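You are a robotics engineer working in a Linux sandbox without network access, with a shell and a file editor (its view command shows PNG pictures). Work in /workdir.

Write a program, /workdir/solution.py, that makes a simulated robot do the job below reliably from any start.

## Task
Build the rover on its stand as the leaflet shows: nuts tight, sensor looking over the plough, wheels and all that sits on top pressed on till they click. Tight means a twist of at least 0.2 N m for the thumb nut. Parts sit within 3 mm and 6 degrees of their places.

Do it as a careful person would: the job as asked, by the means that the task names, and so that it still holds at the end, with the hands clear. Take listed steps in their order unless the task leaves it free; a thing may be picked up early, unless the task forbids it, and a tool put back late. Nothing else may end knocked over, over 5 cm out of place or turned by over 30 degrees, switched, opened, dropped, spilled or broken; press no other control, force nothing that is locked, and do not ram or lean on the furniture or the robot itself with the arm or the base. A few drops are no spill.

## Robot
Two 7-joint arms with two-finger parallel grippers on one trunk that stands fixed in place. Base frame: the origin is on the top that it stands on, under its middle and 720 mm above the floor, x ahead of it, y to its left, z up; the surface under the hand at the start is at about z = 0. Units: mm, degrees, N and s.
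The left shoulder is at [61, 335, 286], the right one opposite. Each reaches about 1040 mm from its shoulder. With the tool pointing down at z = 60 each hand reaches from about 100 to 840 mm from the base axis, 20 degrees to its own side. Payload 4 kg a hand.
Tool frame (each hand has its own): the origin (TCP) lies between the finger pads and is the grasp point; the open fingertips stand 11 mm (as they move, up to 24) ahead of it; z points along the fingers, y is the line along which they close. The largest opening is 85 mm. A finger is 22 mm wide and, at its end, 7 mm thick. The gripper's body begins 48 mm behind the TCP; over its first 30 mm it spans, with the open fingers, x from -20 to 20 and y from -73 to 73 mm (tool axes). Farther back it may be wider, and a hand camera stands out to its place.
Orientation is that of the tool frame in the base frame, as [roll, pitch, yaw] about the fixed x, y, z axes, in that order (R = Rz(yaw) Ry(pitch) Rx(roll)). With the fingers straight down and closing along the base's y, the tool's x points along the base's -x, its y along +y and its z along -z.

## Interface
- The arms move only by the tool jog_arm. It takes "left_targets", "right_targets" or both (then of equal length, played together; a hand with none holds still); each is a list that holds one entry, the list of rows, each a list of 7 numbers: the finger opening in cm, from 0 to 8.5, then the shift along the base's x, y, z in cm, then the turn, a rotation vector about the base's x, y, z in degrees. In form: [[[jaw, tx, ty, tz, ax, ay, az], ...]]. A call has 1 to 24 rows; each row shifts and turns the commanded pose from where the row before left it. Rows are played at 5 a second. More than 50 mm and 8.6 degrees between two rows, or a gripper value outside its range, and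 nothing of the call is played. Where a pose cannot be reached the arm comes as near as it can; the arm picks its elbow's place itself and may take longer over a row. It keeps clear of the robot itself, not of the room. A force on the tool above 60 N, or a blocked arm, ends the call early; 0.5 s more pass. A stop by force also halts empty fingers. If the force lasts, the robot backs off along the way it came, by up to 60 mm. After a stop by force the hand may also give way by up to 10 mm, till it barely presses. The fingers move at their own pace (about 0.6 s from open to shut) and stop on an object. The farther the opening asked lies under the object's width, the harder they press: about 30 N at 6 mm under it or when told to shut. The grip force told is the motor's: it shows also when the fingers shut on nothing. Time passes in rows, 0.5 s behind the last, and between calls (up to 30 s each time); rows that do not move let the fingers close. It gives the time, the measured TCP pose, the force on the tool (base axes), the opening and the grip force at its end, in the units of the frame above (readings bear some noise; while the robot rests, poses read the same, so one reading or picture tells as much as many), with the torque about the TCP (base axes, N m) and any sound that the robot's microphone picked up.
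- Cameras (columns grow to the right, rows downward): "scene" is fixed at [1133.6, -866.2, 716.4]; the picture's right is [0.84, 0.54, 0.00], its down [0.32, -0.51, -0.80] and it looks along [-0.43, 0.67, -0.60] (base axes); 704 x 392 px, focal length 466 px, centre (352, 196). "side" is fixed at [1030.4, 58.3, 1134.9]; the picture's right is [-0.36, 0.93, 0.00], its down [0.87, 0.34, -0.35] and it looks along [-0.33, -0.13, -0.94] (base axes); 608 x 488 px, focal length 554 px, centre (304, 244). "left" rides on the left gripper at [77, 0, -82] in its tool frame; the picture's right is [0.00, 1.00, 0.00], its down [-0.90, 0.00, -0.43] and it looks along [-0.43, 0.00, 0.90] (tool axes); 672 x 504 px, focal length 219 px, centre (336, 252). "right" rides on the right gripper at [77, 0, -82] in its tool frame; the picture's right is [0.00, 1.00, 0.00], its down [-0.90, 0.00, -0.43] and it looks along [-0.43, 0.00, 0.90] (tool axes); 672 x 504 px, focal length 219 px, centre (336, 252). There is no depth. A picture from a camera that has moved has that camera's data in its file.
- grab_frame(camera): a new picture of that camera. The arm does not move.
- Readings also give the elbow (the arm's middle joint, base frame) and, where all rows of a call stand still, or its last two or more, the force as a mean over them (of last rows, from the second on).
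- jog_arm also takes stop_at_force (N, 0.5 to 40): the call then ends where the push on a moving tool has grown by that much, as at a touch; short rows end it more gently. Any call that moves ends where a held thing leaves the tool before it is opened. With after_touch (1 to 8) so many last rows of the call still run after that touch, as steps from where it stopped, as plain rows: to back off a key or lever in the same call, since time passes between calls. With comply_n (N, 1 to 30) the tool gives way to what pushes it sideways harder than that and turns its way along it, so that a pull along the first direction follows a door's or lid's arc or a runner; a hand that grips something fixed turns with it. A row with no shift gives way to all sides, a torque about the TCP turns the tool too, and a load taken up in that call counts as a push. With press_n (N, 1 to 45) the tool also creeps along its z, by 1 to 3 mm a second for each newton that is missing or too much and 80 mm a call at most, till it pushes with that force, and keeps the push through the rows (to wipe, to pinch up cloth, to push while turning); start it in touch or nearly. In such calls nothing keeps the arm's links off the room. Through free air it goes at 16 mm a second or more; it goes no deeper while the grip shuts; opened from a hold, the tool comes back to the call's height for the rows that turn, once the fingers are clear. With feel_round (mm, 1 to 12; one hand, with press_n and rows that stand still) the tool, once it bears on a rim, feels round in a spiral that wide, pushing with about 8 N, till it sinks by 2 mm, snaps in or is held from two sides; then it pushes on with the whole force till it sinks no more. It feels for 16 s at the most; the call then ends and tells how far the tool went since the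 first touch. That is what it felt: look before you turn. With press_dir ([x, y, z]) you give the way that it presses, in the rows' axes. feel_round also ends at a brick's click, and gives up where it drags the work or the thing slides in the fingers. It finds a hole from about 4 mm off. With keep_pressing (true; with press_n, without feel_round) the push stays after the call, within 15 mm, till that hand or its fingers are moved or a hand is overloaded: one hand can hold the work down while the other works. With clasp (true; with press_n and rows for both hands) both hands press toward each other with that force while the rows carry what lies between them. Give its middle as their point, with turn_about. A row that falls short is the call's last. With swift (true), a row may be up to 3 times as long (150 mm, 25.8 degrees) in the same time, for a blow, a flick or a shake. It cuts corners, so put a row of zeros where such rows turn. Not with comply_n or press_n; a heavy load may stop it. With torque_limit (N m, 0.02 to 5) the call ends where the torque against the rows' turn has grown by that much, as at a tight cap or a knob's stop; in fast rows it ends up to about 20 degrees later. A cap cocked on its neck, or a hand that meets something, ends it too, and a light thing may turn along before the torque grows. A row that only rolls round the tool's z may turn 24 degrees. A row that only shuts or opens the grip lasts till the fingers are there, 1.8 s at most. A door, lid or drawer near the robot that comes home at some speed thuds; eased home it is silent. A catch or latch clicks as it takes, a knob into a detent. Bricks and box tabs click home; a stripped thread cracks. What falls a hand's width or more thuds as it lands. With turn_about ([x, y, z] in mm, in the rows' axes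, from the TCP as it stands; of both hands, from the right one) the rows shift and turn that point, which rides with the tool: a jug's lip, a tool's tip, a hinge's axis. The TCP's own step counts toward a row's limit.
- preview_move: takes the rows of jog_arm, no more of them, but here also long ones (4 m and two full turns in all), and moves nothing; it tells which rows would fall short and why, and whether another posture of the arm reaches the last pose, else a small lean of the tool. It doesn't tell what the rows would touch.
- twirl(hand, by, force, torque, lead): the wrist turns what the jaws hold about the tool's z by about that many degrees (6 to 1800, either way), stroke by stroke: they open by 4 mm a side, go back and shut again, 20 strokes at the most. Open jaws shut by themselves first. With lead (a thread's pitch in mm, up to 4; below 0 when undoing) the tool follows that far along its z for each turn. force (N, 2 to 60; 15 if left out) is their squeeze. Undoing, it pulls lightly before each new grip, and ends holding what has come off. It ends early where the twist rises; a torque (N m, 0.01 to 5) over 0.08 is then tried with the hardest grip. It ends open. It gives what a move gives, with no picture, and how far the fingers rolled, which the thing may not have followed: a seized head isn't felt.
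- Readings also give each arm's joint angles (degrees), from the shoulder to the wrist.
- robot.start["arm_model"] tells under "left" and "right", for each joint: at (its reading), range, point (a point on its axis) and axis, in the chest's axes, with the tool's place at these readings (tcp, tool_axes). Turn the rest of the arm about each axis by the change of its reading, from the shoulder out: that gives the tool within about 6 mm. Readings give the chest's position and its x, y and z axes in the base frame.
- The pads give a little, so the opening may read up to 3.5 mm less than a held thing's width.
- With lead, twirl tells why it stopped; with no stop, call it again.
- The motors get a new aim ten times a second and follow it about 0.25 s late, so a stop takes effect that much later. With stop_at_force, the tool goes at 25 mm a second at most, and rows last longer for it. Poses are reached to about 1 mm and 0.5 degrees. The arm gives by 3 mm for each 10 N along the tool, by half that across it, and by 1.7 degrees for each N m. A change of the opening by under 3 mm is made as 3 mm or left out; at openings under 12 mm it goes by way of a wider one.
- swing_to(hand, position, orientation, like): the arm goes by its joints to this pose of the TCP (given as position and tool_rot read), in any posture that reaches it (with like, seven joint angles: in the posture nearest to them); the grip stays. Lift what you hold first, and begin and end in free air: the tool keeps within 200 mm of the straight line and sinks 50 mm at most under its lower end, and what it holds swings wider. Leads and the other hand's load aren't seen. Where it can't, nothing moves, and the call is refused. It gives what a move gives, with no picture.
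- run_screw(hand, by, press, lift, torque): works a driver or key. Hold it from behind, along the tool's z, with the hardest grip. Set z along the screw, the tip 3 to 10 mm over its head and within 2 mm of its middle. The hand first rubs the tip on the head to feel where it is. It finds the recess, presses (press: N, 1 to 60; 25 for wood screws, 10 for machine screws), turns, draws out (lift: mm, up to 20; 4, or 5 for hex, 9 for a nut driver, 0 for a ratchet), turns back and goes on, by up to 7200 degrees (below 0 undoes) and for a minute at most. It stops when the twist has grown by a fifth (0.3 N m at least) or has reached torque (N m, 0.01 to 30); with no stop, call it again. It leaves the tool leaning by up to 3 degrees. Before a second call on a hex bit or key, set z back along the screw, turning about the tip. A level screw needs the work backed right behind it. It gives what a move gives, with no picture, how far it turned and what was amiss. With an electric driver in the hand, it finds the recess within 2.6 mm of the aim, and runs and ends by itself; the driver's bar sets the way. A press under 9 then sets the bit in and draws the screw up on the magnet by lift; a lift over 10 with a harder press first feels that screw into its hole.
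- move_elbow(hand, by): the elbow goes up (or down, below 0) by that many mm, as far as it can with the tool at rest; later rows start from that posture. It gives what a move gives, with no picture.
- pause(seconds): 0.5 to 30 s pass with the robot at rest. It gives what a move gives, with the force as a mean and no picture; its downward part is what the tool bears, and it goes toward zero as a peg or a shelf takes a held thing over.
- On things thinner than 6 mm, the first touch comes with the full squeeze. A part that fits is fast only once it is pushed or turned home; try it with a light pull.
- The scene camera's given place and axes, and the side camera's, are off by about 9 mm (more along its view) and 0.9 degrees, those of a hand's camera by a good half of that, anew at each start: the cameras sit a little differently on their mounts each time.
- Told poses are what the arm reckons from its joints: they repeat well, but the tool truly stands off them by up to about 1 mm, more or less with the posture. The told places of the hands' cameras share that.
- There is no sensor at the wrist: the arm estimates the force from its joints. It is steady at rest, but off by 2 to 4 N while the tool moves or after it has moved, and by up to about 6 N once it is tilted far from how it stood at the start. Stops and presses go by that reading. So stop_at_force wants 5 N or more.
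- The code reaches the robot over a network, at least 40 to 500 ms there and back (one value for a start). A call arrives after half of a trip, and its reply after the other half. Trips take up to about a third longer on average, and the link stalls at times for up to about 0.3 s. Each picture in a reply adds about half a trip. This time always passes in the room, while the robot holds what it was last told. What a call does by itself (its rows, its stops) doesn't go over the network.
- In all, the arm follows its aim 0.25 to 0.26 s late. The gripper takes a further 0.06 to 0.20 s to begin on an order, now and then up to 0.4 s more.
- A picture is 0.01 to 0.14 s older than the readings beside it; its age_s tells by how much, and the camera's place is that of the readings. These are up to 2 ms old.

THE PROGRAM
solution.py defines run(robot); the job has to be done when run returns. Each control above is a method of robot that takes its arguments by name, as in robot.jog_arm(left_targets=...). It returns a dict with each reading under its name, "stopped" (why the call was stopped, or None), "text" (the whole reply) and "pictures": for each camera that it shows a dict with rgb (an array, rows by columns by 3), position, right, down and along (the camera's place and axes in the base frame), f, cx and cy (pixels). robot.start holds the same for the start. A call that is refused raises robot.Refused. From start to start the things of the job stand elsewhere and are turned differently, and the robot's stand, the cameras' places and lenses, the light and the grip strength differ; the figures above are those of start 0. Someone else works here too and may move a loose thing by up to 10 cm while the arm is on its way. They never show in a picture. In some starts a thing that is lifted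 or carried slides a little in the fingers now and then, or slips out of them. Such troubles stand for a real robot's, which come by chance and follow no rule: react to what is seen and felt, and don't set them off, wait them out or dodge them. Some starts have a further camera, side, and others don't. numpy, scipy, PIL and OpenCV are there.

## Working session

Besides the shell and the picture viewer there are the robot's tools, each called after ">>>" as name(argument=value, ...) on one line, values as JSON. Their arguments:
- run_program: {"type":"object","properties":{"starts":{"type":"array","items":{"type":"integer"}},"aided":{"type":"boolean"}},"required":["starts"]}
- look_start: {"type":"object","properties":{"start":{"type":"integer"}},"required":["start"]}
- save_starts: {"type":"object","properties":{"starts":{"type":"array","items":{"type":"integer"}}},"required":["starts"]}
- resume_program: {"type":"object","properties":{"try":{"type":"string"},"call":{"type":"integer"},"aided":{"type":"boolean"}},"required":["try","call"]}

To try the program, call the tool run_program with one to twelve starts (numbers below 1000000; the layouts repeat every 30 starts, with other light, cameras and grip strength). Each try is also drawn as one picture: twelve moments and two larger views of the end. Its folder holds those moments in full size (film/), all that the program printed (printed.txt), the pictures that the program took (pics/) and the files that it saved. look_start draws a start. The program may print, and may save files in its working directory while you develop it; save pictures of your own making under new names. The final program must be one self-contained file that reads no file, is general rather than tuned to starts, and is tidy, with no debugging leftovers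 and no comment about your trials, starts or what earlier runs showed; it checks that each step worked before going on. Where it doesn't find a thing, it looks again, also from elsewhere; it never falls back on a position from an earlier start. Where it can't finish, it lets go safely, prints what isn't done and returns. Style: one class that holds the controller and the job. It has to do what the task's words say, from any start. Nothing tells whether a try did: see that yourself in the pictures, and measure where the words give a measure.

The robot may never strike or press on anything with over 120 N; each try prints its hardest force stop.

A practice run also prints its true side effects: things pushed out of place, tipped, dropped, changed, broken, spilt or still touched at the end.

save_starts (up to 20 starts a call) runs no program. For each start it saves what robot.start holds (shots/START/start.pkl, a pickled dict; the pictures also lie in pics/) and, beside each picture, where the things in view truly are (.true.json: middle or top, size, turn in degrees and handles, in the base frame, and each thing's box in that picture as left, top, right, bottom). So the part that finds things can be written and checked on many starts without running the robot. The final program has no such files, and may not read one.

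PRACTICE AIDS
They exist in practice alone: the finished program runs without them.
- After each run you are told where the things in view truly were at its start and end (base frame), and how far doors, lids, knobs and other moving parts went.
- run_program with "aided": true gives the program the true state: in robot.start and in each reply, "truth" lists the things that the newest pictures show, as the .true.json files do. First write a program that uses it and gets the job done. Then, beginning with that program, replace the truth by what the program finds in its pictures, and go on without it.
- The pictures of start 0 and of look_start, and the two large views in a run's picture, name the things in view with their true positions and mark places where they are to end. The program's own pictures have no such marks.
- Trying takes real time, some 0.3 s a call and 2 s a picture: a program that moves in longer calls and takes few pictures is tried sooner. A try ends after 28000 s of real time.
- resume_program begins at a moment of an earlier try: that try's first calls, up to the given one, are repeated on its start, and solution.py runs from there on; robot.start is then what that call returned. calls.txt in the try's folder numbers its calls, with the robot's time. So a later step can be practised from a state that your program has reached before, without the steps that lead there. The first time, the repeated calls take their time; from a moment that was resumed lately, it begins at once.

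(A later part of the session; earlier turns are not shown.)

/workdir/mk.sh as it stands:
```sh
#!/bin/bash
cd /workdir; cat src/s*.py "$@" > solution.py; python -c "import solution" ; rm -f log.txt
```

```bash
cd /workdir && cat src/s3_vision.py src/s4_search.py | tail -c +29400; cat src/s5_plan.py
```

```text
# ---------------------------------------------------------------------------------- planning

HANDS = {"left": 1, "right": -1}
OTHER = {"left": "right", "right": "left"}
LINKS = (420.8, 314.3, 309.5)
WIDE, HOVER, STEEPEST, DEAREST = 85, 75, 62, 100
TILTS = (0, -12, 12, -24, 24, -33, 33, -40, 40, -47, 47, -54, 54, -61, 61)


def pointing_down(at, yaw):
    return pose(at, z=yaw, y=180)


def shoulder_of(hand):
    return np.array([60, 330 * HANDS[hand], 285.8])


def parking(hand):
    return pointing_down((310, 385 * HANDS[hand], 450), 90 * HANDS[hand])


def senses_of(hand):
    side = HANDS[hand]
    return np.array([-side, 1, side, 1, side, 1, side])


def wrist_of(hand, tool):
    """The wrist, from the shoulder."""
    return carry(tool, -LINKS[2] * UP) - shoulder_of(hand)


def lean_of(tool):
    return angle_between(tool[:3, 2], -UP)


def upright(tool, share=1):
    """The tool, with a share of its lean taken out."""
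    return turned(tool, share * lean_of(tool) * unit(np.cross(tool[:3, 2], -UP)))


def joints_for(hand, tool):
    """The joint angles that give a tool pose with the elbow at its highest, or None."""
    upper, fore, _ = LINKS
    wrist = wrist_of(hand, tool)
    if not 270 < norm(wrist) < 724 or wrist[0] < 70:
        return None
    bend = np.arccos((wrist @ wrist - upper ** 2 - fore ** 2) / (2 * upper * fore))
    dip = np.arccos(unit(wrist)[2]) - np.arctan2(fore * np.sin(bend), upper + fore * np.cos(bend))
    heading, dip, bend = np.degrees([np.arctan2(wrist[1], wrist[0]), dip, bend])
    rest = pose(y=-dip - bend, z=-heading) @ tool
    twist = np.degrees(np.arctan(rest[1, 2] / (rest[0, 2] + 1e-9)))
    rest = pose(z=-twist) @ rest
    nod, roll = np.degrees(np.arctan2([rest[0, 2], -rest[1, 0]], [rest[2, 2], -rest[1, 1]]))
    if abs(nod) > 112 or abs(roll) > 165 or abs(nod) < 12:
        return None
    return senses_of(hand) * [heading, dip, 0, bend, twist, nod, roll]


def arm_of(hand, joints):
    """Points along an arm, and its tool's pose."""
    angles, frame, points = senses_of(hand) * joints, pose(shoulder_of(hand)), []
    for k, length in enumerate(LINKS):
        frame = frame @ pose(z=angles[2 * k], y=angles[2 * k + 1]) @ pose(length * UP)
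        points.append(carry(frame, np.outer(np.arange(-9, 1) * length / 10, UP)))
    return np.vstack(points), frame @ pose(z=angles[6] + 180)


def room_of(things, shunned=()):
    """What the arms have to keep clear of, and the tool poses that they had better not use."""
    cloud = np.vstack([carry(t.pose, SHAPES[t.kind].cloud) for t in things] + [np.empty((0, 3))])
    middle = sum(t.pose[1, 3] for t in things if t.kind == "chassis")
    return Record(things=things, cloud=cloud, tall=cloud[cloud[:, 2] > 110][::2], known={},
                  sides=(min(middle - 660, -400), max(middle + 660, 400)), shunned=shunned,
                  arms={hand: arm_of(hand, joints_for(hand, parking(hand)))[0] for hand in HANDS})


def gap_to(shape, points, reach=40):
    near = ((points > shape.corners.min(0) - reach) & (points < shape.corners.max(0) + reach))
    return distance_to(shape, points[near.all(1)]).min(initial=reach)


def swept(points, direction, lengths):
    return np.vstack([points + length * direction for length in lengths])


def arm_margins(room, hand, points):
    """By how much an arm clears tall things, the other arm and the room beside the table."""
    return [cdist(points[:-2], room.tall).min(initial=999) - 66,
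            cdist(points, room.arms[OTHER[hand]]).min() - 210,
            points[:, 1].min() - room.sides[0], room.sides[1] - points[:, 1].max()]


def reach_for(room, hand, tool):
    """The posture in which a hand works at a tool pose, with its cost; or None."""
    postures = [joints_for(hand, shifted(tool, HOVER * way)) for way in (0, UP, -tool[:3, 2])]
    if any(joints is None for joints in postures) or np.ptp(postures, axis=0).max() > 80:
        return None
    joints = postures[0]
    margin = np.min([arm_margins(room, hand, arm_of(hand, each)[0]) for each in postures[::2]])
    cost = (5 * ramp(norm(wrist_of(hand, tool)), 680, 724) + 2 * ramp(abs(joints[5]), 25, 12)
            + 10 * ramp(margin, 35, 0) ** 2
            + 9 * sum(norm((tool - other) * [50, 50, 50, 1]) < 12 for other in room.shunned))
    return Record(joints=joints, cost=cost) if margin > 0 else None


def fingers_for(room, tool, width):
    """The opening and the sideways shift with which the fingers best get to a grip; or None."""
    def gap_of(opening, shift, points):
        hand = gripper(round(opening))
        floor = lowest(hand, tool @ pose((0, shift, 0)))
        return gap_to(hand, points - [0, shift, 0], 6) if floor > 1 else -1

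    points, choices = carry(inv(tool), room.cloud), []
    points = points[(abs(points[:, :2]) < 130).all(1)]
    shut = gap_of(width, 0, swept(points, -tool[2, :3], (0, 10, 25, 45)))
    points = swept(points, UP, (0, 8, 20, 45))
    for spare, shift in ((16, 0), (10, 0), (6, 0), (8, 3), (8, -3)) if shut > 0 else ():
        opening = max(12, width + spare)
        gap = min(shut, gap_of(opening, shift, points)) if opening <= WIDE else 0
        cost = 8 * ramp(gap, 5, 0) ** 2 + 6 * ramp(spare / 2 - abs(shift), 7, 0) ** 2
        if gap > 0:
            choices.append(Record(opening=opening, shift=shift, cost=cost))
    return cheapest(choices)


def cheapest(choices):
    return min(filter(None, choices), key=lambda choice: choice.cost, default=None)


def access(room, hand, tool, width):
    """How a hand gets to a grip and away from it, with the cost; or None."""
    key = (np.round(tool, 2) + 0.0).tobytes()
    if (key, hand) not in room.known:
        room.known[key, hand] = reach_for(room, hand, tool)
    arm = room.known[key, hand]
    if arm and (key, width) not in room.known:
        room.known[key, width] = fingers_for(room, tool, width)
    fingers = arm and room.known[key, width]
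    return fingers and altered(fingers, joints=arm.joints, cost=arm.cost + fingers.cost)


def tilted(frame, tilt, width, bite):
    """The tool that leans about a frame's y, with its fingertips past the origin by the bite."""
    sine, cosine = -np.sin(np.radians(tilt)), np.cos(np.radians(tilt))
    x = 11 * np.clip(sine / 0.6, -1, 1) - bite * sine
    z = fingertip(width) - (bite - (11 * np.sign(sine) - x) * sine) / cosine
    return frame @ pose(y=tilt) @ pose((-x, 0, -z))


def grips_for(thing):
    """The ways to take a thing from above as it lies.

    In the thing's own frame, aim is the tool before the fingers close and frame the tool after.
    """
    traits, own, tried = PARTS[thing.kind], inv(thing.pose), []
    for turn, spot, side in product(traits.alike, traits.holds, SIDES):
        frame = thing.pose @ turn @ spot.frame
        closing, down = side * frame[:3, 0], unit(frame[:3, 0] * frame[2, 0] - UP)
        skews = spot.skews if abs(frame[2, 1]) < 0.2 else (0,)
        frame[:3, :3] = np.c_[np.cross(closing, down), closing, down]
        key = (np.round(frame + spot.bite, 2) + 0.0).tobytes()
        if abs(closing[2]) > 0.65 or key in tried:
            continue
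        tried.append(key)
        for tilt, skew in product(TILTS, skews):
            aim, tool = (tilted(frame @ pose(z=angle), tilt, spot.width,
                                min(spot.bite, frame[2, 3] - 2)) for angle in (skew, 0))
            across = (spot.width + 26 * abs(np.sin(np.radians(skew)))) / np.cos(np.radians(skew))
            cost = spot.cost + (lean_of(aim) / 16) ** 2 + 4 * abs(closing[2]) + abs(skew) / 3
            if lean_of(aim) < STEEPEST and across < WIDE - 6:
                yield Record(aim=own @ aim, frame=own @ tool, across=across, width=spot.width,
                             cost=cost)


def suits(room, thing, grip):
    """Whether the hand gets to a grip past the rest of the part, and that has room to turn."""
    shape = SHAPES[thing.kind]
    points = swept(carry(inv(grip.aim), shape.cloud), UP, (0, 10, 25, 45))
    around = carry(grip.frame @ inv(thing.pose @ grip.aim), room.cloud)
    return (gap_to(gripper(round(grip.across + 5)), points) > 0.5
            and (grip.across == grip.width or gap_to(shape, around) > 3))


def plan_move(room, thing, goal, fair_lean=16, limit=DEAREST):
    """The cheapest way to bring a thing to a pose in one grip, or None."""
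    best, ends = None, goal @ PARTS[thing.kind].alike
    for grip in sorted(grips_for(thing), key=lambda g: g.cost):
        leans = np.degrees(np.arccos(-(ends @ grip.frame)[:, 2, 2].clip(-1, 1)))
        costs = np.where(leans < STEEPEST, grip.cost + (leans / fair_lean) ** 2, np.inf)
        for hand in HANDS if costs.min() < limit else ():
            take = access(room, hand, thing.pose @ grip.aim, grip.across)
            for k in np.argsort(costs) if take and suits(room, thing, grip) else ():
                if costs[k] + take.cost >= limit:
                    break
                put = access(room, hand, ends[k] @ grip.frame, grip.width)
                if put:
                    cost = costs[k] + take.cost + put.cost + max(abs(put.joints - take.joints)) / 70
                    if cost < limit:
                        limit = cost
                        best = Record(thing=thing, hand=hand, grip=grip, take=take, put=put,
                                      goal=ends[k], seat=None, cost=cost)
    return best


def grippable(room, thing):
    return plan_move(room, thing, thing.pose)


def places_at(spot, room, kind, attitude):
    """The poses in which a part can lie at a spot, clear of the things around it."""
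    shape = SHAPES[kind]
    frames = [resting(shape, heading @ attitude) for heading in turns("z", 8)]
    frames = [shifted(f, (spot - carry(f, shape.middle)) * [1, 1, 0]) for f in frames]
    return [f for f in frames if gap_to(shape, carry(inv(f), room.cloud)) > 12]


def touches(thing, way):
    """Where the fingertips can slide a thing along: behind it as a rake, or shut on its top.

    They easily slip off a small thing or a narrow top.
    """
    shape = SHAPES[thing.kind]
    skin = carry(thing.pose, shape.points)
    middle = skin.mean(0)
    track = (skin - middle)[abs((skin - middle) @ np.cross(way, UP)) < 16]
    for gap in (16, 26):
        behind = middle + ((track @ way).min() - gap) * way
        yield Record(at=(*behind[:2], 3), rakes=True, cost=gap / 10)
    top = skin[skin[:, 2] > skin[:, 2].max() - 1]
    risk = 300 / shape.radius + 600 / len(top)
    for point in top[np.argsort(norm(top - middle, axis=1))][::len(top) // 20 + 1]:
        yield Record(at=point, rakes=False, cost=norm((point - middle)[:2]) / 5 + risk)


def plan_drag(room, thing):
    """A way to slide a thing to where it can be gripped, or None."""
    shape, slides, plans = SHAPES[thing.kind], [], []
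    whole = room_of(room.things + [thing], room.shunned)
    for length, heading in product((35, 70, 130), turns("z", 8)):
        way = heading[:3, 0]
        path = [shifted(thing.pose, done * way) for done in np.linspace(0, length, 6)]
        gaps = [gap_to(shape, carry(inv(frame), room.cloud)) for frame in path]
        if min(gaps[1:]) >= min(gaps[0], 4):
            then = grippable(room, altered(thing, pose=path[-1]))
            slides.append(then and Record(goal=path[-1], way=way, cost=then.cost + length / 20))
    for slide in sorted(filter(None, slides), key=lambda s: s.cost):
        for touch, yaw, tilt, hand in product(touches(thing, slide.way), range(0, 360, 45),
                                              (0, -24, 24, -40, 40), HANDS):
            aim = inv(thing.pose) @ tilted(pointing_down(touch.at, yaw), tilt, 0, 0)
            take = access(whole if touch.rakes else room, hand, thing.pose @ aim, 0)
            put = take and access(room, hand, slide.goal @ aim, 0)
            if put:
                plans.append(Record(thing=thing, hand=hand, grip=Record(aim=aim, width=0),
                                    take=take if touch.rakes else altered(take, opening=0),
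                                    goal=slide.goal, rakes=touch.rakes,
                                    cost=take.cost + put.cost + (tilt / 16) ** 2 + touch.cost))
        if plans:
            break
    return cheapest(plans)


def crowds(other, kind, frames, margin):
    """Whether a thing comes nearer than the margin to a part in any of these poses."""
    shape, cloud = SHAPES[kind], carry(other.pose, SHAPES[other.kind].cloud)
    return any(gap_to(shape, carry(inv(frame), cloud), margin + 1) < margin for frame in frames)
```

```bash
cd /workdir && sed -n 1,410p src/s6_job.py
```

```text
# --------------------------------------------------------------------------------------- job

# Where a hand looks from: x, y outward from the chassis, z and yaw.
SURVEY = [(470, 380, 230, 20), (560, 170, 240, 50), (660, 20, 220, 90), (740, 170, 220, 135),
          (640, 340, 240, 170), (480, 400, 230, 110)]
EASIEST_FIRST = ("battery", "deck", "controller", "clamp", "wheel", "mast", "sensor", "motor",
                 "nut", "plough")
SPARE_MOVES, FIRM, BERTH = 14, 33, 127
MOUNTED = "mounted"


class RoverBuilder:
    """The controller and the job. A step that goes wrong raises RuntimeError."""

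    def __init__(self, robot):
        self.robot, self.state = robot, robot.start
        self.hand, self.opening = "right", WIDE
        self.mounts = {hand: np.eye(4) for hand in HANDS}
        self.chassis = self.load = None
        self.fixtures, self.loose, self.built, self.shunned = [], [], [], []
        self.rover = SHAPES["chassis"]
        self.clicked = False

    # ---- moving

    def call(self, control, **arguments):
        """Runs a control, notes a click or the loss of the load, and gives why it stopped."""
        self.state = getattr(self.robot, control)(**arguments)
        self.clicked |= any(sound in str(self.state.get("heard")) for sound in ("snap", "click"))
        if self.load and self.reading("width") < 0.4 * self.load.width:
            lost, self.load = self.load, None
            lost.thing.pose, lost.thing.lost = self.tool() @ lost.frame, True
            raise RuntimeError(f"the {lost.thing.kind} slipped out of the fingers")
        return self.state["stopped"]

    def reading(self, name, hand=None):
        return np.array(self.state[f"{hand or self.hand}_{name}"], float)

    def tool(self, hand=None):
        roll, pitch, yaw = self.reading("tool_rot", hand)
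        return pose(self.reading("position", hand), z=yaw, y=pitch, x=roll)

    def play(self, step, count, **options):
        row = [self.opening / 10, *map(float, step)]
        for done in range(0, count, 24):
            rows = {f"{self.hand}_targets": [[row] * min(24, count - done)]}
            if self.call("jog_arm", **rows, **options):
                break
        return self.state["stopped"]

    def jog(self, goal, pace=30, **options):
        """Moves the tool in a straight line, by so many mm a row; gives why it stopped early."""
        tool = self.tool()
        shift, turn = goal[:3, 3] - tool[:3, 3], turn_of(goal @ inv(tool))
        count = int(max(norm(shift) / pace, norm(turn) / 5)) + 1
        return self.play(np.r_[shift / 10, turn] / count, count, **options)

    def move(self, goal, **options):
        if self.jog(goal, **options):
            raise RuntimeError(f"the {self.hand} hand met something on its way")

    def feel_to(self, goal):
        """Moves slowly, and gives whether something is in the way; one touch may be misread."""
        return self.jog(goal, pace=4.5, stop_at_force=9) and self.jog(goal, pace=3, stop_at_force=9)

    def ease(self, goal):
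        if self.feel_to(goal):
            raise RuntimeError(f"the {self.hand} hand felt something in its way")

    def settle(self, goal):
        for _ in range(3):
            error = inv(self.tool()) @ goal
            if norm(error[:3, 3]) > 0.25 or norm(turn_of(error)) > 0.4:
                self.move(goal, pace=10)

    def open_to(self, opening, shift=0):
        self.opening = float(min(opening, WIDE))
        self.play(np.r_[self.tool()[:3, 1] * shift / 10, 0, 0, 0], 1)

    def things(self, but=()):
        every = ([self.chassis] if self.chassis else []) + self.fixtures + self.built + self.loose
        return [t for t in every if not t.lost and all(t is not other for other in but)]

    def raised(self, tool, height):
        """A tool pose lifted to a height at least, and drawn in as far as the arm needs."""
        tool = shifted(tool, max(0, height - tool[2, 3]) * UP)
        wrist = wrist_of(self.hand, tool)
        excess = norm(wrist[:2]) - np.sqrt(723 ** 2 - wrist[2] ** 2)
        return shifted(tool, -max(excess, 0) * unit(wrist * [1, 1, 0]))

    def margins(self, room, joints):
        """By how much hand and load, and then the arm, clear everything in a posture."""
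        points, tool = arm_of(self.hand, joints)
        bodies = [(gripper(round(float(self.reading("width")))), tool)]
        if self.load:
            bodies.append((SHAPES[self.load.thing.kind], tool @ self.load.frame))
        gap = min(min(gap_to(shape, carry(inv(frame), room.cloud), 25) - 20,
                      lowest(shape, frame) - 75) for shape, frame in bodies)
        return np.r_[gap, arm_margins(room, self.hand, points)]

    def route_to(self, goal):
        """The lowest swing to a pose that clears everything, or all but does; else None."""
        room, routes = room_of(self.things([self.load and self.load.thing])), []
        idle = OTHER[self.hand]
        room.arms[idle] = arm_of(idle, self.reading("joint angles", idle))[0]
        now, usual = self.reading("joint angles"), joints_for(self.hand, self.tool())
        granted = np.r_[0, np.minimum(self.margins(room, now)[1:], 0)]
        for height in (0, 120, 150, 180, 220, 270, 330, 400):
            ends = [self.raised(frame, height) for frame in (self.tool(), goal)]
            first, last = (joints_for(self.hand, frame) for frame in ends)
            if last is None:
                continue
            steady = first is not None and usual is not None and max(abs(first - usual)) < 60
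            first = now + first - usual if steady else now
            path = np.linspace(first, last, int(max(abs(last - first)) / 3) + 2)
            margin = np.min([self.margins(room, joints) - granted for joints in path])
            routes.append(Record(ends=ends, path=path, cost=round(-margin)))
            if margin >= 0:
                break
        return cheapest(route for route in routes if route.cost < 15)

    def swing(self, route):
        """Rises and swings along a route; where the swing is refused, the tool traces it."""
        start, goal = route.ends
        if norm(start - self.tool()) > 1:
            self.move(start)
        angles = Rotation.from_matrix(goal[:3, :3]).as_euler("xyz", degrees=True)
        try:
            self.call("swing_to", hand=self.hand, position=goal[:3, 3].tolist(),
                      orientation=angles.tolist(), like=route.path[-1].tolist())
        except self.robot.Refused:
            for joints in route.path[::-5][::-1]:
                self.move(arm_of(self.hand, joints)[1])
        if norm((goal - self.tool()) * [100, 100, 100, 1]) > 15:
            raise RuntimeError(f"the {self.hand} arm fell short in its swing")

    def travel(self, goal):
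        """Brings the hand to a pose, or above it as far as the things on the way demand."""
        route = self.route_to(goal)
        if not route:
            self.jog(upright(self.raised(self.tool(), 300), 0.3))
            self.jog(self.raised(upright(self.tool()), 300))
            route = self.route_to(goal)
        if not route:
            raise RuntimeError(f"the {self.hand} hand can't get there")
        self.swing(route)

    def use(self, hand):
        """Goes on with this hand, once the other is out of its way."""
        if hand != self.hand:
            self.park()
            self.hand = hand

    def park(self):
        self.travel(parking(self.hand))
        if self.opening < WIDE:
            self.open_to(WIDE)

    # ---- looking

    def look(self):
        picture = self.robot.grab_frame(camera=self.hand)["pictures"][self.hand]
        return view_of(picture, self.mounts[self.hand], self.tool(), float(self.reading("width")))

    def look_from(self, spots):
        """Views from those of some places and yaws that the hand reaches, leaning if it must."""
        room, views = room_of(self.things()), []
        for at, yaw in spots:
            outward = unit(np.cross(at - shoulder_of(self.hand), UP))
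            for rise, lean in product((0, 60), range(0, 41, 10)):
                tool = turned(pointing_down(at + rise * UP, yaw), lean * outward)
                joints = joints_for(self.hand, tool)
                clear = joints is not None and self.margins(room, joints).min() >= 0
                route = clear and self.route_to(tool)
                if route:
                    self.swing(route)
                    views.append(self.look())
                    break
        return views

    def survey(self, middle, rise):
        """Each hand's views of its half of the table."""
        views = {}
        for hand in (self.hand, OTHER[self.hand]):
            self.use(hand)
            side = HANDS[hand]
            views[hand] = self.look_from([((x - rise, middle + side * y, z + rise), side * yaw)
                                          for x, y, z, yaw in SURVEY])
        return views

    def take_stock(self):
        """Finds the chassis, calibrates the hand cameras on it and finds all other things."""
        views = [view_of(picture, np.eye(4), self.tool(name), WIDE) if name in HANDS
                 else view_of(picture) for name, picture in self.state["pictures"].items()]
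        rough = find_chassis(views)
        self.use(OTHER[self.hand])
        for rise in (0, 25, -15):
            seen = self.survey(0 if rough is None else rough[1, 3], rise)
            rough, views = find_chassis(seen["left"] + seen["right"]), []
            if rough is None:
                continue
            mounts = {hand: mount_error(self.rover, rough, nearest_views(own, rough[:3, 3], 6))
                      for hand, own in seen.items()}
            if all(mount is not None for mount in mounts.values()):
                break
        else:
            raise RuntimeError("the chassis wasn't found")
        self.mounts = mounts
        views = [altered(v, pose=v.told @ mounts[hand]) for hand in HANDS for v in seen[hand]]
        showing = nearest_views(views, rough[:3, 3], 10)
        self.chassis = best_of(sighting("chassis", rough @ turn, showing, (9, 9, 0, 0, 0, 4))
                               for turn in turns("z", 2))
        views = [without(view, [self.chassis]) for view in views]
        middle = self.chassis.pose[:3, 3]
        self.fixtures = find_leaflet(views, self.chassis)
        views = [without(view, self.fixtures) for view in views]
        space = colour_space(views, middle, (400, 680))
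        for kind in EASIEST_FIRST:
            self.loose += search(kind, attitudes(kind), space, views, self.things(),
                                 len(PARTS[kind].seats))
        others = [t for t in self.things() if t.kind != "plough"]
        self.fixtures += search("plough rack", [turns("z", 48)], space, views, others, 1,
                                (5, 5, 0, 0, 0, 6))
        for thing in self.loose:
            if thing.kind in ("motor", "wheel", "mast") and thing.pose[2, 2] > 0.95:
                heading = np.degrees(np.arctan2(-thing.pose[0, 1], thing.pose[1, 1]))
                self.fixtures.append(altered(thing, kind=f"{thing.kind} rack",
                                             pose=pose(thing.pose[:3, 3] * [1, 1, 0], z=heading)))

    def missing(self, kind):
        return len(PARTS[kind].seats) - sum(thing.kind == kind for thing in self.things())

    def screens(self, *but):
        """The things that are known well enough to tell what they hide."""
        return [t for t in self.things(but) if "rack" not in t.kind]

    def spot(self, kind, frame, views, *but):
        """A sighting of a part near a pose at which it is expected, in a list."""
        showing = [altered(view, screens=self.screens(*but))
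                   for view in nearest_views(views, carry(frame, SHAPES[kind].middle))]
        return [sighting(kind, frame, showing, (3, 3, 1.5, 2, 2, 4))] if showing else []

    def review(self, views, middle, reach, trusted):
        """Checks the loose parts within reach of a point, and searches there for missing ones.

        A part that isn't surely seen counts as lost, but marks where to look more closely;
        within the trusted distance a fair sighting will do.
        """
        for thing in self.loose:
            if not thing.lost and all(abs(middle_of(thing) - middle)[:2] < reach):
                for seen in self.spot(thing.kind, thing.pose, views, thing):
                    thing.pose, thing.lost = levelled(seen.pose), seen.match < FAIR
        views = [without(v, [t for t in self.fixtures if t.kind == "leaflet"]) for v in views]
        for kind in filter(self.missing, EASIEST_FIRST):
            known = self.screens()
            rest = [unexplained(altered(view, screens=known), known, 0.85 if trusted else 0)
                    for view in views]
            space = colour_space(rest, middle, np.add(reach, 80))
            relief = relief_of(space, self.things())
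            found = search(kind, attitudes(kind), space, rest, known, self.missing(kind))
            found += [altered(t, match=0.88 * t.match)
                      for t in search_tumbled(kind, space, relief, rest, known)]
            for seat in self.free_seats(kind):
                found += [t for t in self.spot(kind, self.chassis.pose @ seat, rest)
                          if t.match > SURE]
            for thing in likeliest(found, [])[:self.missing(kind)]:
                near = norm((middle_of(thing) - middle)[:2]) < trusted
                self.loose.append(altered(thing, studied=near,
                                          lost=thing.match < (FAIR if near else CERTAIN)))
        self.loose = [t for t in self.loose if not t.lost or self.missing(t.kind)]

    def look_around(self, point, height):
        """Views of a place from all sides."""
        if norm((point - shoulder_of(self.hand))[:2]) > 650:
            self.use("left" if point[1] > 0 else "right")
        self.open_to(WIDE)
        yaws = HANDS[self.hand] * np.array([35, 120, 205, 290])
        places = [carry(pointing_down((*point[:2], height), yaw), (50, 0, 0)) for yaw in yaws]
        return self.look_from(zip(np.maximum(places, [380, -np.inf, 0]), yaws))

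    def recover_missing(self, kind):
        """Looks for missing parts where they were last or seem to be, and all over the table."""
        middle, visited = self.chassis.pose[:3, 3], []
        for rise in (None, 0, 30):
            if rise is not None and self.missing(kind):
                seen = self.survey(middle[1], rise)
                self.review(seen["left"] + seen["right"], middle, (330, 600), 0)
            for _ in range(3):
                hints = [middle_of(t) * [1, 1, 0] for t in self.loose if t.lost and t.kind == kind]
                for hint in [h for h in hints if all(norm(h - v) > 60 for v in visited)][-1:]:
                    visited.append(hint)
                    self.review(self.look_around(hint, 140), hint, (150, 150), 70)
        self.loose = [t for t in self.loose if not t.lost or t.kind != kind]

    def measure_load(self, view):
        """Finds how the load sits in the fingers: as before, as picked, slid or swung round.

        One picture tells little of depth, so the more a pose differs from the last, the better
        it has to match; least of all does a load slide upward.
        """
        def near(frame, freedom, **options):
            return sighting(load.thing.kind, tool @ frame, [view], freedom, axes=tool, **options)

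        def doubted(seen):
            rise = (middle_of(seen) - middle_of(kept))[2]
            turn = norm(turn_of(seen.pose @ inv(kept.pose)))
            return altered(seen, match=seen.match - 0.07 - max(3 * rise, -rise) / 100 - turn / 250)

        load, tool = self.load, self.tool()
        tilt = min(2, (SHAPES[load.thing.kind].radius / 40) ** 2)
        kept, picked = (near(f, (4, 1, 0.7, 0.7, tilt, 0.7)) for f in (load.frame, load.picked))
        moved = [near(load.frame, (9, 1, 9, 1, 14, 1), reaches=(16, 6, 2.5, 2, 1.5))]
        if best_of([kept, picked] + moved).match < FAIR:
            moved += [near(pose(y=angle) @ load.frame, (4, 1, 4, 1, 8, 1))
                      for angle in (-30, -15, 15, 30)]
        seen = best_of([kept, altered(picked, match=picked.match - 0.04), *map(doubted, moved)])
        load.frame, load.thing.pose = inv(tool) @ seen.pose, seen.pose

    def measure_seat(self, goal):
        """Where a pose on the chassis lies for this hand, by one picture of load and rover."""
        view = self.look()
        self.measure_load(altered(view, screens=[self.chassis] + self.built))
        frame, share = fit(self.rover, self.chassis.pose, [without(view, [self.load.thing], 2)],
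                           (3, 3, 2, 0.5, 0.5, 1.2), (7, 2.5, 2, 1.5))
        self.load.goal = frame @ inv(self.chassis.pose) @ goal if share > DOUBTFUL else goal
        return self.load.goal

    def is_seated(self, thing, views):
        """Whether the views show a mounted part in its seat; a fast one can't be a little off."""
        if not views:
            return False
        frame, _ = fit(self.rover, self.chassis.pose, views, (4, 4, 3, 1.5, 1, 1.5))
        change = frame @ inv(self.chassis.pose)
        screens = [altered(t, pose=change @ t.pose) for t in self.screens(thing)]
        views = [altered(view, screens=screens) for view in views]
        wanted = altered(thing, pose=change @ thing.pose)
        needed, scope = (DOUBTFUL, 2.5) if PARTS[thing.kind].fast else (FAIR, 1)
        seen = sighting(thing.kind, wanted.pose, views, (2, 2, 2, 3, 3, 3),
                        reaches=(4, 2.5, 2, 1.5))
        return (seen.match > needed and not reverse_of(seen, views)
                and twist_between(thing.kind, seen.pose, wanted.pose) < 6 * scope
                and norm(middle_of(seen) - middle_of(wanted)) < 3 * scope)

    def note_built(self, things):
        self.built = things
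        self.rover = shape_of(SHAPES["chassis"].prisms + [
            altered(p, corners=carry(inv(self.chassis.pose) @ thing.pose, p.corners))
            for thing in things for p in SHAPES[thing.kind].prisms], 8)

    def confirm(self, thing, views):
        """Checks a mounted part, in doubt from all sides; one that is amiss counts as lost."""
        if not (self.is_seated(thing, views)
                or self.is_seated(thing, self.look_around(middle_of(thing), 190))):
            self.note_built([t for t in self.built if t is not thing])
            self.loose.append(altered(thing, lost=True))
            raise RuntimeError(f"the {thing.kind} doesn't sit in its place")

    # ---- handling

    def approach(self, plan):
        """Looks at a part from close by and brings the fingers over it; gives the tool's aim."""
        thing = plan.thing
        self.use(plan.hand)
        hover = thing.pose @ plan.grip.aim @ pose(-HOVER * UP)
        self.travel(hover)
        self.opening = WIDE
        self.move(hover)
        view = altered(self.look(), screens=self.screens(thing))
        seen = sighting(thing.kind, thing.pose, [view], (4, 4, 0.3, 0.5, 0.5, 5))
        thing.lost = True
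        clear = seen.match > (FAIR if thing.studied else SURE) or seen.edges > CERTAIN
        if (not clear or twist_between(thing.kind, seen.pose, thing.pose) > 30
                or not thing.studied and reverse_of(seen, [view])):
            raise RuntimeError(f"the {thing.kind} isn't where it was")
        thing.pose = levelled(seen.pose)
        aim = thing.pose @ plan.grip.aim @ pose((0, plan.take.shift, 0))
        self.opening = float(plan.take.opening)
        self.move(aim @ pose(-(HOVER - 10) * UP))
        return aim

    def clear_rack(self, held):
        """Slides a wheel rack aside by its gripped wheel if wheels would scrape over it."""
        near = [t for t in self.fixtures + self.loose
                if "wheel" in t.kind and norm((t.pose - held.pose)[:2, 3]) < 105]
        own = [t for t in near if t.kind == f"{held.kind} rack" and overlap(held, t)]
        if any(crowds(rack, held.kind, self.passage(held.kind, seat), 2)
               for rack, seat in product(own, self.free_seats(held.kind))):
            across = carry(inv(self.chassis.pose), held.pose[:3, 3])[1]
            shift = self.chassis.pose[:3, 1] * np.sign(across) * max(0, BERTH - abs(across))
            self.ease(shifted(self.tool(), shift + UP))
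            for thing in near:
                thing.pose = shifted(thing.pose, shift)

    def grip(self, plan):
        thing, aim = plan.thing, self.approach(plan)
        self.ease(aim)
        self.settle(aim)
        self.open_to(0, -plan.take.shift)
        self.play(np.zeros(6), 1)
        width = float(self.reading("width"))
        if abs(width - plan.grip.width) > 3:
            self.open_to(max(width + 8, plan.take.opening))
            raise RuntimeError(f"the fingers missed the {thing.kind}")
        thing.lost, held = False, inv(plan.grip.frame)
        self.load = Record(thing=thing, frame=held, picked=held, width=width, homes=[])

    def lift(self):
        self.clear_rack(self.load.thing)
        self.load.homes.append(self.load.thing.pose)
        self.move(shifted(self.tool(), 25 * UP), pace=8)
```

```bash
cd /workdir && sed -n 411,800p src/s6_job.py
```

```text
        self.move(shifted(self.tool(), (HOVER - 25) * UP))

    def drag(self, plan):
        """Slides a part over the table with the fingertips."""
        shift = (plan.goal - plan.thing.pose)[:3, 3]
        aim = self.approach(plan)
        if plan.rakes:
            self.ease(aim)
            self.feel_to(shifted(aim, shift))
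        else:
            self.ease(aim @ pose(-7 * UP))
            self.jog(aim @ pose(3 * UP), pace=2, stop_at_force=5)
            self.jog(shifted(self.tool(), shift), pace=4, press_n=7, press_dir=(-UP).tolist())
        plan.thing.pose = plan.goal
        self.move(self.tool() @ pose(-HOVER * UP), pace=15)

    def tool_for(self, frame):
        """The tool pose that puts the load at a pose."""
        return frame @ inv(self.load.frame)

    def let_go(self, fingers):
        self.load = None
        self.open_to(fingers.opening, fingers.shift)
        self.move(self.tool() @ pose(-HOVER * UP), pace=15)

    def shortfall(self, way):
        """How much farther the load has to go along the way into its seat."""
        gap = (self.load.goal - self.tool() @ self.load.frame)[:3, 3]
        return gap @ way - PARTS[self.load.thing.kind].slack

    def feed_in(self, way, beyond):
        """Moves the load so far beyond its seat, or till it touches; gives the idle force.

        A snug part that catches on the rim is tried again, ever farther to either side.
        """
        traits = PARTS[self.load.thing.kind]
        for aside in sorted(range(-5, 6), key=abs) if traits.snug else [0]:
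            aim = self.load.goal @ pose((0, 0.7 * aside, 0))
            self.settle(self.tool_for(shifted(aim, -(traits.entry + 5) * way)))
            idle = self.reading("force")
            self.jog(self.tool_for(shifted(aim, beyond * way)), pace=1.5, stop_at_force=6)
            if self.shortfall(way) < 5:
                break
        return idle

    def push_home(self, way, idle):
        """Squares the load and pushes it on, ever harder, till it clicks; then takes the push off.

        The arm bends aside under a push, so each step also undoes the drift and the side force.
        A load that doesn't click under a firm push is rocked a little.
        """
        off = (self.tool() @ self.load.frame - self.load.goal)[:3, 3]
        square = self.tool_for(shifted(self.load.goal, off))
        if norm(turn_of(square @ inv(self.tool()))) > 1:
            self.move(square)
        start, sent = self.tool(), np.zeros(6)
        for _ in range(16):
            tool, force = self.tool(), self.reading("force") - idle
            if self.clicked or -force @ way > FIRM or self.shortfall(way) < -5:
                break
            aside = (start - tool)[:3, 3] + 0.15 * force
            step = np.r_[(aside + (2.5 - aside @ way) * way) / 10, turn_of(start @ inv(tool))]
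            self.play(step, 1)
            sent += step
        forward = self.chassis.pose[:3, 0]
        for axis in (forward, np.cross(forward, way)):
            for angle, count in () if self.clicked else ((0.8, 2), (-0.8, 4), (0.8, 2)):
                self.play(np.r_[0, 0, 0, angle * axis], count)
        self.play((np.r_[(self.tool() - start)[:3, 3] / 10, 0, 0, 0] - sent) / 5, 5)

    def line_up(self, plan, way):
        """Brings the load before its seat and measures both there."""
        tool = self.tool_for(self.measure_seat(plan.goal))
        twist, room = norm(turn_of(self.load.frame @ plan.grip.frame)), self.room(plan.thing)
        if twist > 45 or twist > 5 and not access(room, self.hand, tool, plan.grip.width):
            raise RuntimeError(f"the {plan.thing.kind} sits badly in the fingers")
        entry = shifted(tool, -(PARTS[plan.thing.kind].entry + 5) * way)
        self.move(shifted(entry, max(0, min(40, self.tool()[2, 3] - entry[2, 3])) * UP))
        self.ease(entry)
        self.measure_seat(plan.goal)

    def press_in_place(self, plan, way):
        """Whether a part that was gripped in its seat is home, or goes home, as it stands.

        Lifting one that is fast already would take the rover along.
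        """
        traits, self.clicked = PARTS[plan.thing.kind], False
        gap = (plan.goal - plan.thing.pose)[:3, 3]
        inside = norm(np.cross(gap, way)) < 2.5 and abs(gap @ way) < traits.entry
        straight = not plan.askew and twist_between(plan.thing.kind, plan.thing.pose, plan.goal) < 5
        if not (traits.fast and inside and straight):
            return False
        self.load.goal = shifted(plan.thing.pose, gap)
        if traits.clicks:
            self.push_home(way, self.reading("force"))
        return self.clicked or self.shortfall(way) < 2

    def insert(self, plan, way):
        """Brings the load into its seat and presses it home; gives whether it is home.

        If not, it has at least gone in so far that it stays there. A part that swivels is only
        stood there when it is askew or the hand leans.
        """
        traits, self.clicked = PARTS[plan.thing.kind], False
        ahead = -(traits.entry + 5) * way
        self.lift()
        self.travel(self.tool_for(shifted(plan.goal, ahead + 40 * UP)))
        for attempt in range(3):
            self.line_up(plan, way)
            loosely = traits.swivels and (plan.askew or lean_of(self.tool()) > 20)
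            beyond, enough = (-6, 8) if loosely else (2, 3 if traits.clicks else 1.5)
            idle = self.feed_in(way, beyond)
            if not self.clicked and (attempt or self.shortfall(way) > enough):
                self.play(np.zeros(6), 6, press_n=12, press_dir=way.tolist(), feel_round=3)
            entered = self.shortfall(way) < 0.7 * traits.entry
            if traits.clicks and entered and not self.clicked and not loosely:
                self.push_home(way, idle)
            if traits.clicks and self.clicked:
                return True
            error = norm((self.measure_seat(plan.goal) - self.load.thing.pose)[:3, 3])
            if not traits.clicks and self.shortfall(way) < 2.5:
                return True
            stays = traits.clicks and way[2] < -0.9 and error < 0.7 * traits.entry
            if stays and (attempt or loosely):
                return self.clicked
            self.jog(shifted(self.tool(), -2 * way), pace=1)
            if traits.clicks and self.clicked:
                return True
            self.move(shifted(self.tool(), ahead), pace=8)
        raise RuntimeError(f"the {plan.thing.kind} doesn't go into its seat")

    def tighten(self, seat):
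        """Runs the nut down its stud till the twist shows that it is tight."""
        above = seat + (fingertip(28) + 7) * UP
        for _ in range(6):
            self.open_to(38)
            self.settle(shifted(upright(self.tool()), above - self.tool()[:3, 3]))
            stopped = self.call("twirl", hand=self.hand, by=720, force=20, torque=0.35, lead=1)
            if "torque asked" in str(stopped):
                return
        raise RuntimeError("the nut doesn't get tight")

    def mount(self, plan):
        """Seats the load, lets go of it and checks it."""
        thing = plan.thing
        way = (self.chassis.pose @ plan.seat)[:3, :3] @ PARTS[thing.kind].way
        home = self.press_in_place(plan, way) or self.insert(plan, way) and not plan.askew
        goal, thing.pose = self.load.goal, self.tool() @ self.load.frame
        self.load, thing.lost = None, True
        if not home:
            self.let_go(plan.put)
            thing.lost = False
            raise RuntimeError(f"the {thing.kind} needs another grip to be pressed home")
        if thing.kind == "nut":
            self.tighten(goal[:3, 3])
        self.loose = [t for t in self.loose if t is not thing]
        mounted = altered(thing, pose=plan.goal, seat=plan.seat, lost=False)
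        self.note_built(self.built + [mounted])
        self.let_go(plan.put)
        self.open_to(WIDE)
        self.confirm(mounted, [self.look()])

    def set_down(self, goal, fingers):
        """Puts the load down; one that touches a little early is let go there, as lost."""
        thing = self.load.thing
        self.travel(self.tool_for(shifted(goal, HOVER * UP)))
        self.measure_load(self.look())
        early = any(self.feel_to(self.tool_for(shifted(goal, up * UP))) for up in (25, 6))
        if (self.tool() - self.tool_for(goal))[2, 3] > 45:
            raise RuntimeError(f"something is in the way of the {thing.kind}")
        if not early:
            self.jog(self.tool_for(shifted(goal, -2 * UP)), pace=2, stop_at_force=5)
        thing.pose, thing.lost = goal, early or min(tilts_from_rests(thing.kind, goal)) > 3
        self.let_go(fingers)

    def set_down_here(self):
        """Lowers the load till it touches, and lets go."""
        load = self.load
        self.feel_to(shifted(self.tool(), -self.tool()[2, 3] * UP))
        load.thing.pose, load.thing.lost = self.tool() @ load.frame, True
        self.let_go(Record(opening=load.width + 12, shift=0))

    # ---- choosing

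    def free_seats(self, kind):
        return [s for s in PARTS[kind].seats if not any(np.allclose(s, t.seat) for t in self.built)]

    def passage(self, kind, seat):
        """Poses through which a part comes into a seat."""
        traits, goal = PARTS[kind], self.chassis.pose @ seat
        return [shifted(goal @ pose(-traits.way * back), up * UP)
                for back in (0, 10, traits.entry + 5) for up in (0, 20)]

    def in_the_way(self, thing, seat):
        """The loose parts that lie where a part has to pass into its seat."""
        frames = self.passage(thing.kind, seat)
        return [t for t in self.loose
                if t is not thing and not t.lost and crowds(t, thing.kind, frames, 4)]

    def room(self, *but):
        return room_of(self.things(but), self.shunned)

    def plan_mount(self, thing, room, limit=DEAREST):
        """The cheapest move into a free seat, or None.

        A part that swivels may first be stood there askew.
        """
        best, swivels = None, PARTS[thing.kind].swivels
        for seat in self.free_seats(thing.kind):
            if any(t is other for t in self.in_the_way(thing, seat) for other in room.things):
                continue
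            for turn in [UPRIGHT] + swivels:
                extra = 0 if turn is UPRIGHT else 12
                plan = plan_move(room, thing, self.chassis.pose @ seat @ turn,
                                 0.6 if thing.kind == "nut" else 8, limit - extra)
                if plan:
                    limit = plan.cost + extra
                    best = altered(plan, seat=seat, cost=limit, askew=extra > 0)
        return best

    def free_spots(self, thing):
        """Bare places on the table with room for a part, the handiest first."""
        cloud, spots = self.room(thing).cloud[::3, :2], []
        rover = inv(self.chassis.pose)
        for x, y in product(range(420, 761, 20), range(-480, 481, 20)):
            spot = np.array([x, y + self.chassis.pose[1, 3], 0])
            room = min(norm(cloud - spot[:2], axis=1).min(),
                       max(abs(carry(rover, spot)) - [130, 105, 0])) - SHAPES[thing.kind].radius
            far = max(norm((spot - shoulder_of(hand))[:2]) for hand in HANDS)
            if room > -0.4 * SHAPES[thing.kind].radius:
                spots.append((max(far, 660) + 5 * max(30 - room, 0), spot))
        chosen = []
        for _, spot in sorted(spots, key=lambda pair: pair[0]):
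            if len(chosen) < 10 and all(norm(spot - other) > 90 for other in chosen):
                chosen.append(spot)
        return chosen

    def plan_chain(self, thing, attitudes, spot, room, limit):
        """The first of the moves that take a part through some attitudes at a spot, or None."""
        if attitudes[0] is MOUNTED:
            return self.plan_mount(thing, room, limit)
        best = None
        for goal in places_at(spot, room, thing.kind, attitudes[0]):
            plan = plan_move(room, thing, goal, limit=limit)
            if plan and attitudes[1:]:
                then = self.plan_chain(altered(thing, pose=goal), attitudes[1:], spot, room,
                                       limit - plan.cost)
                plan = then and altered(plan, cost=plan.cost + then.cost)
            if plan:
                best, limit = plan, plan.cost
        return best

    def plan_relay(self, thing, *attitudes, limit=DEAREST):
        """A move to a free spot, into the first attitude, from where the others can follow."""
        room, best = self.room(thing), None
        for count, spot in enumerate(self.free_spots(thing) if grippable(room, thing) else ()):
            limit = best.cost if best else limit
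            best = self.plan_chain(thing, attitudes, spot, room, limit) or best
            if best and best.cost < 16 + 8 * count:
                break
        return best

    def helpful_moves(self, thing):
        """Tries moves that clear the way for a part, turn it the right way up or draw it out."""
        blocking = min((self.in_the_way(thing, s) for s in self.free_seats(thing.kind)), key=len)
        near = [t for t in self.loose if t is not thing and not t.lost
                and min(norm(middle_of(t) - middle_of(by)) for by in (thing, self.chassis)) < 220]
        free = grippable(self.room(thing), thing)
        blocking += [t for t in near if (self.plan_mount(thing, self.room(thing, t)) if free
                                         else grippable(self.room(thing, t), thing))]
        traits, tilts = PARTS[thing.kind], tilts_from_rests(thing.kind, thing.pose)
        better = [attitude for rank in range(np.argmin(tilts) + (min(tilts) > 10))
                  for attitude in [traits.rests[rank]] + traits.tipping.get(rank, [])]
        for other in blocking:
            rest = nearest_rest(other)
            yield self.plan_relay(other, rest, MOUNTED) or self.plan_relay(other, rest)
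        for attitude in better:
            yield self.plan_relay(thing, attitude)
        for attitude in better + [MOUNTED]:
            yield self.plan_relay(thing, nearest_rest(thing), attitude)
        for other in ([] if free else [thing]) + blocking:
            yield plan_drag(self.room(other), other)
        yield self.plan_relay(thing, nearest_rest(thing))

    def next_move(self, kind):
        """The move that mounts a part of this kind, or one that makes that possible."""
        parts = [t for t in self.loose if t.kind == kind and not t.lost]
        plan = cheapest(self.plan_mount(thing, self.room(thing)) for thing in parts)
        if not plan or plan.cost > 25:
            limit, rest = plan.cost - 4 if plan else DEAREST, PARTS[kind].rests[0]
            plan = cheapest(self.plan_relay(t, rest, MOUNTED, limit=limit) for t in parts) or plan
        for thing in parts:
            plan = plan or next(filter(None, self.helpful_moves(thing)), None)
        if not plan:
            for thing in parts:
                thing.lost = True
            raise RuntimeError(f"no {kind} is within reach" if parts else f"no {kind} was found")
        return plan

    # ---- the steps

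    def carry_out(self, plan):
        """Does a move; one that goes wrong is shunned from then on."""
        self.shunned += [plan.thing.pose @ plan.grip.aim, plan.goal @ plan.grip.aim]
        if not plan.grip.width:
            self.drag(plan)
        elif plan.seat is None:
            self.grip(plan)
            self.lift()
            self.set_down(plan.goal, plan.put)
        else:
            self.grip(plan)
            self.mount(plan)
        del self.shunned[-2:]

    def put_away(self):
        """Puts the load back where it came from, or else on a free spot, to be studied anew."""
        load, room, kind = self.load, self.room(self.load.thing), self.load.thing.kind
        places, load.homes = load.homes, []
        as_held = pointing_down(UP, 0) @ load.frame
        for attitude, spot in product(PARTS[kind].rests + [as_held], self.free_spots(load.thing)):
            places += places_at(spot, room, kind, attitude)
        for place, lift in product(places, (0, 6)):
            tool = min(self.tool_for(shifted(place, lift * UP) @ PARTS[kind].alike), key=lean_of)
            put = lean_of(tool) < STEEPEST and access(room, self.hand, tool, load.width)
            if put and put.cost < 9:
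                self.shunned.append(tool)
                self.set_down(tool @ load.frame, put)
                load.thing.lost = True
                return
        self.set_down_here()

    def complete(self, kind):
        """Fills all the seats of one kind of part, trying anew after a mishap."""
        for _ in range(len(self.free_seats(kind)) + SPARE_MOVES):
            try:
                if self.load:
                    self.put_away()
                if self.missing(kind):
                    self.recover_missing(kind)
                self.carry_out(self.next_move(kind))
            except (RuntimeError, self.robot.Refused) as mishap:
                print(f"Trying again: {mishap}.")
                with suppress(RuntimeError):
                    self.jog(self.raised(self.tool(), self.tool()[2, 3] + 50), pace=10)
            if not self.free_seats(kind):
                return
        raise RuntimeError(f"the {kind} couldn't be mounted")

    def inspect(self):
        """Looks whether all that shows on the finished rover is still in its seat."""
        views = self.look_around(self.chassis.pose[:3, 3], 230)
        for thing in [t for t in self.built if PARTS[t.kind].clicks]:
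            try:
                self.confirm(thing, views)
            except RuntimeError as fault:
                print(f"To be mended: {fault}.")

    def stand_clear(self):
        """Puts down what is still held and takes the hand away."""
        for unload in (self.put_away, self.put_away, self.set_down_here, self.set_down_here):
            with suppress(RuntimeError, self.robot.Refused):
                if self.load:
                    unload()
                self.park()
                return
        print("The hand couldn't be taken clear.")

    def build(self):
        """Goes through the leaflet's steps, and once more for what the last look finds amiss."""
        self.take_stock()
        for _ in range(2):
            kinds = [kind for kind in PARTS if self.free_seats(kind)]
            for kind in kinds:
                self.complete(kind)
            if kinds:
                self.inspect()

    def run(self):
        try:
            self.build()
        except (RuntimeError, self.robot.Refused) as trouble:
            print(f"Stopped: {trouble}.")
        self.stand_clear()
        left = [f"{len(self.free_seats(kind))} x {kind}" for kind in PARTS if self.free_seats(kind)]
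        print(f"Not mounted: {', '.join(left)}." if left else "The rover is built.")


def run(robot):
    RoverBuilder(robot).run()
```

```bash
cd /workdir && cp -r src tmp/src_run28 && ./mk.sh && python dev/lint.py; wc -l solution.py; grep -nE "open\(|pickle|import os|import sys|truth|time\.|start[0-9 ]+[0-9]|debug|TODO" solution.py | head
```

```text
1995 lines
1994 solution.py
```

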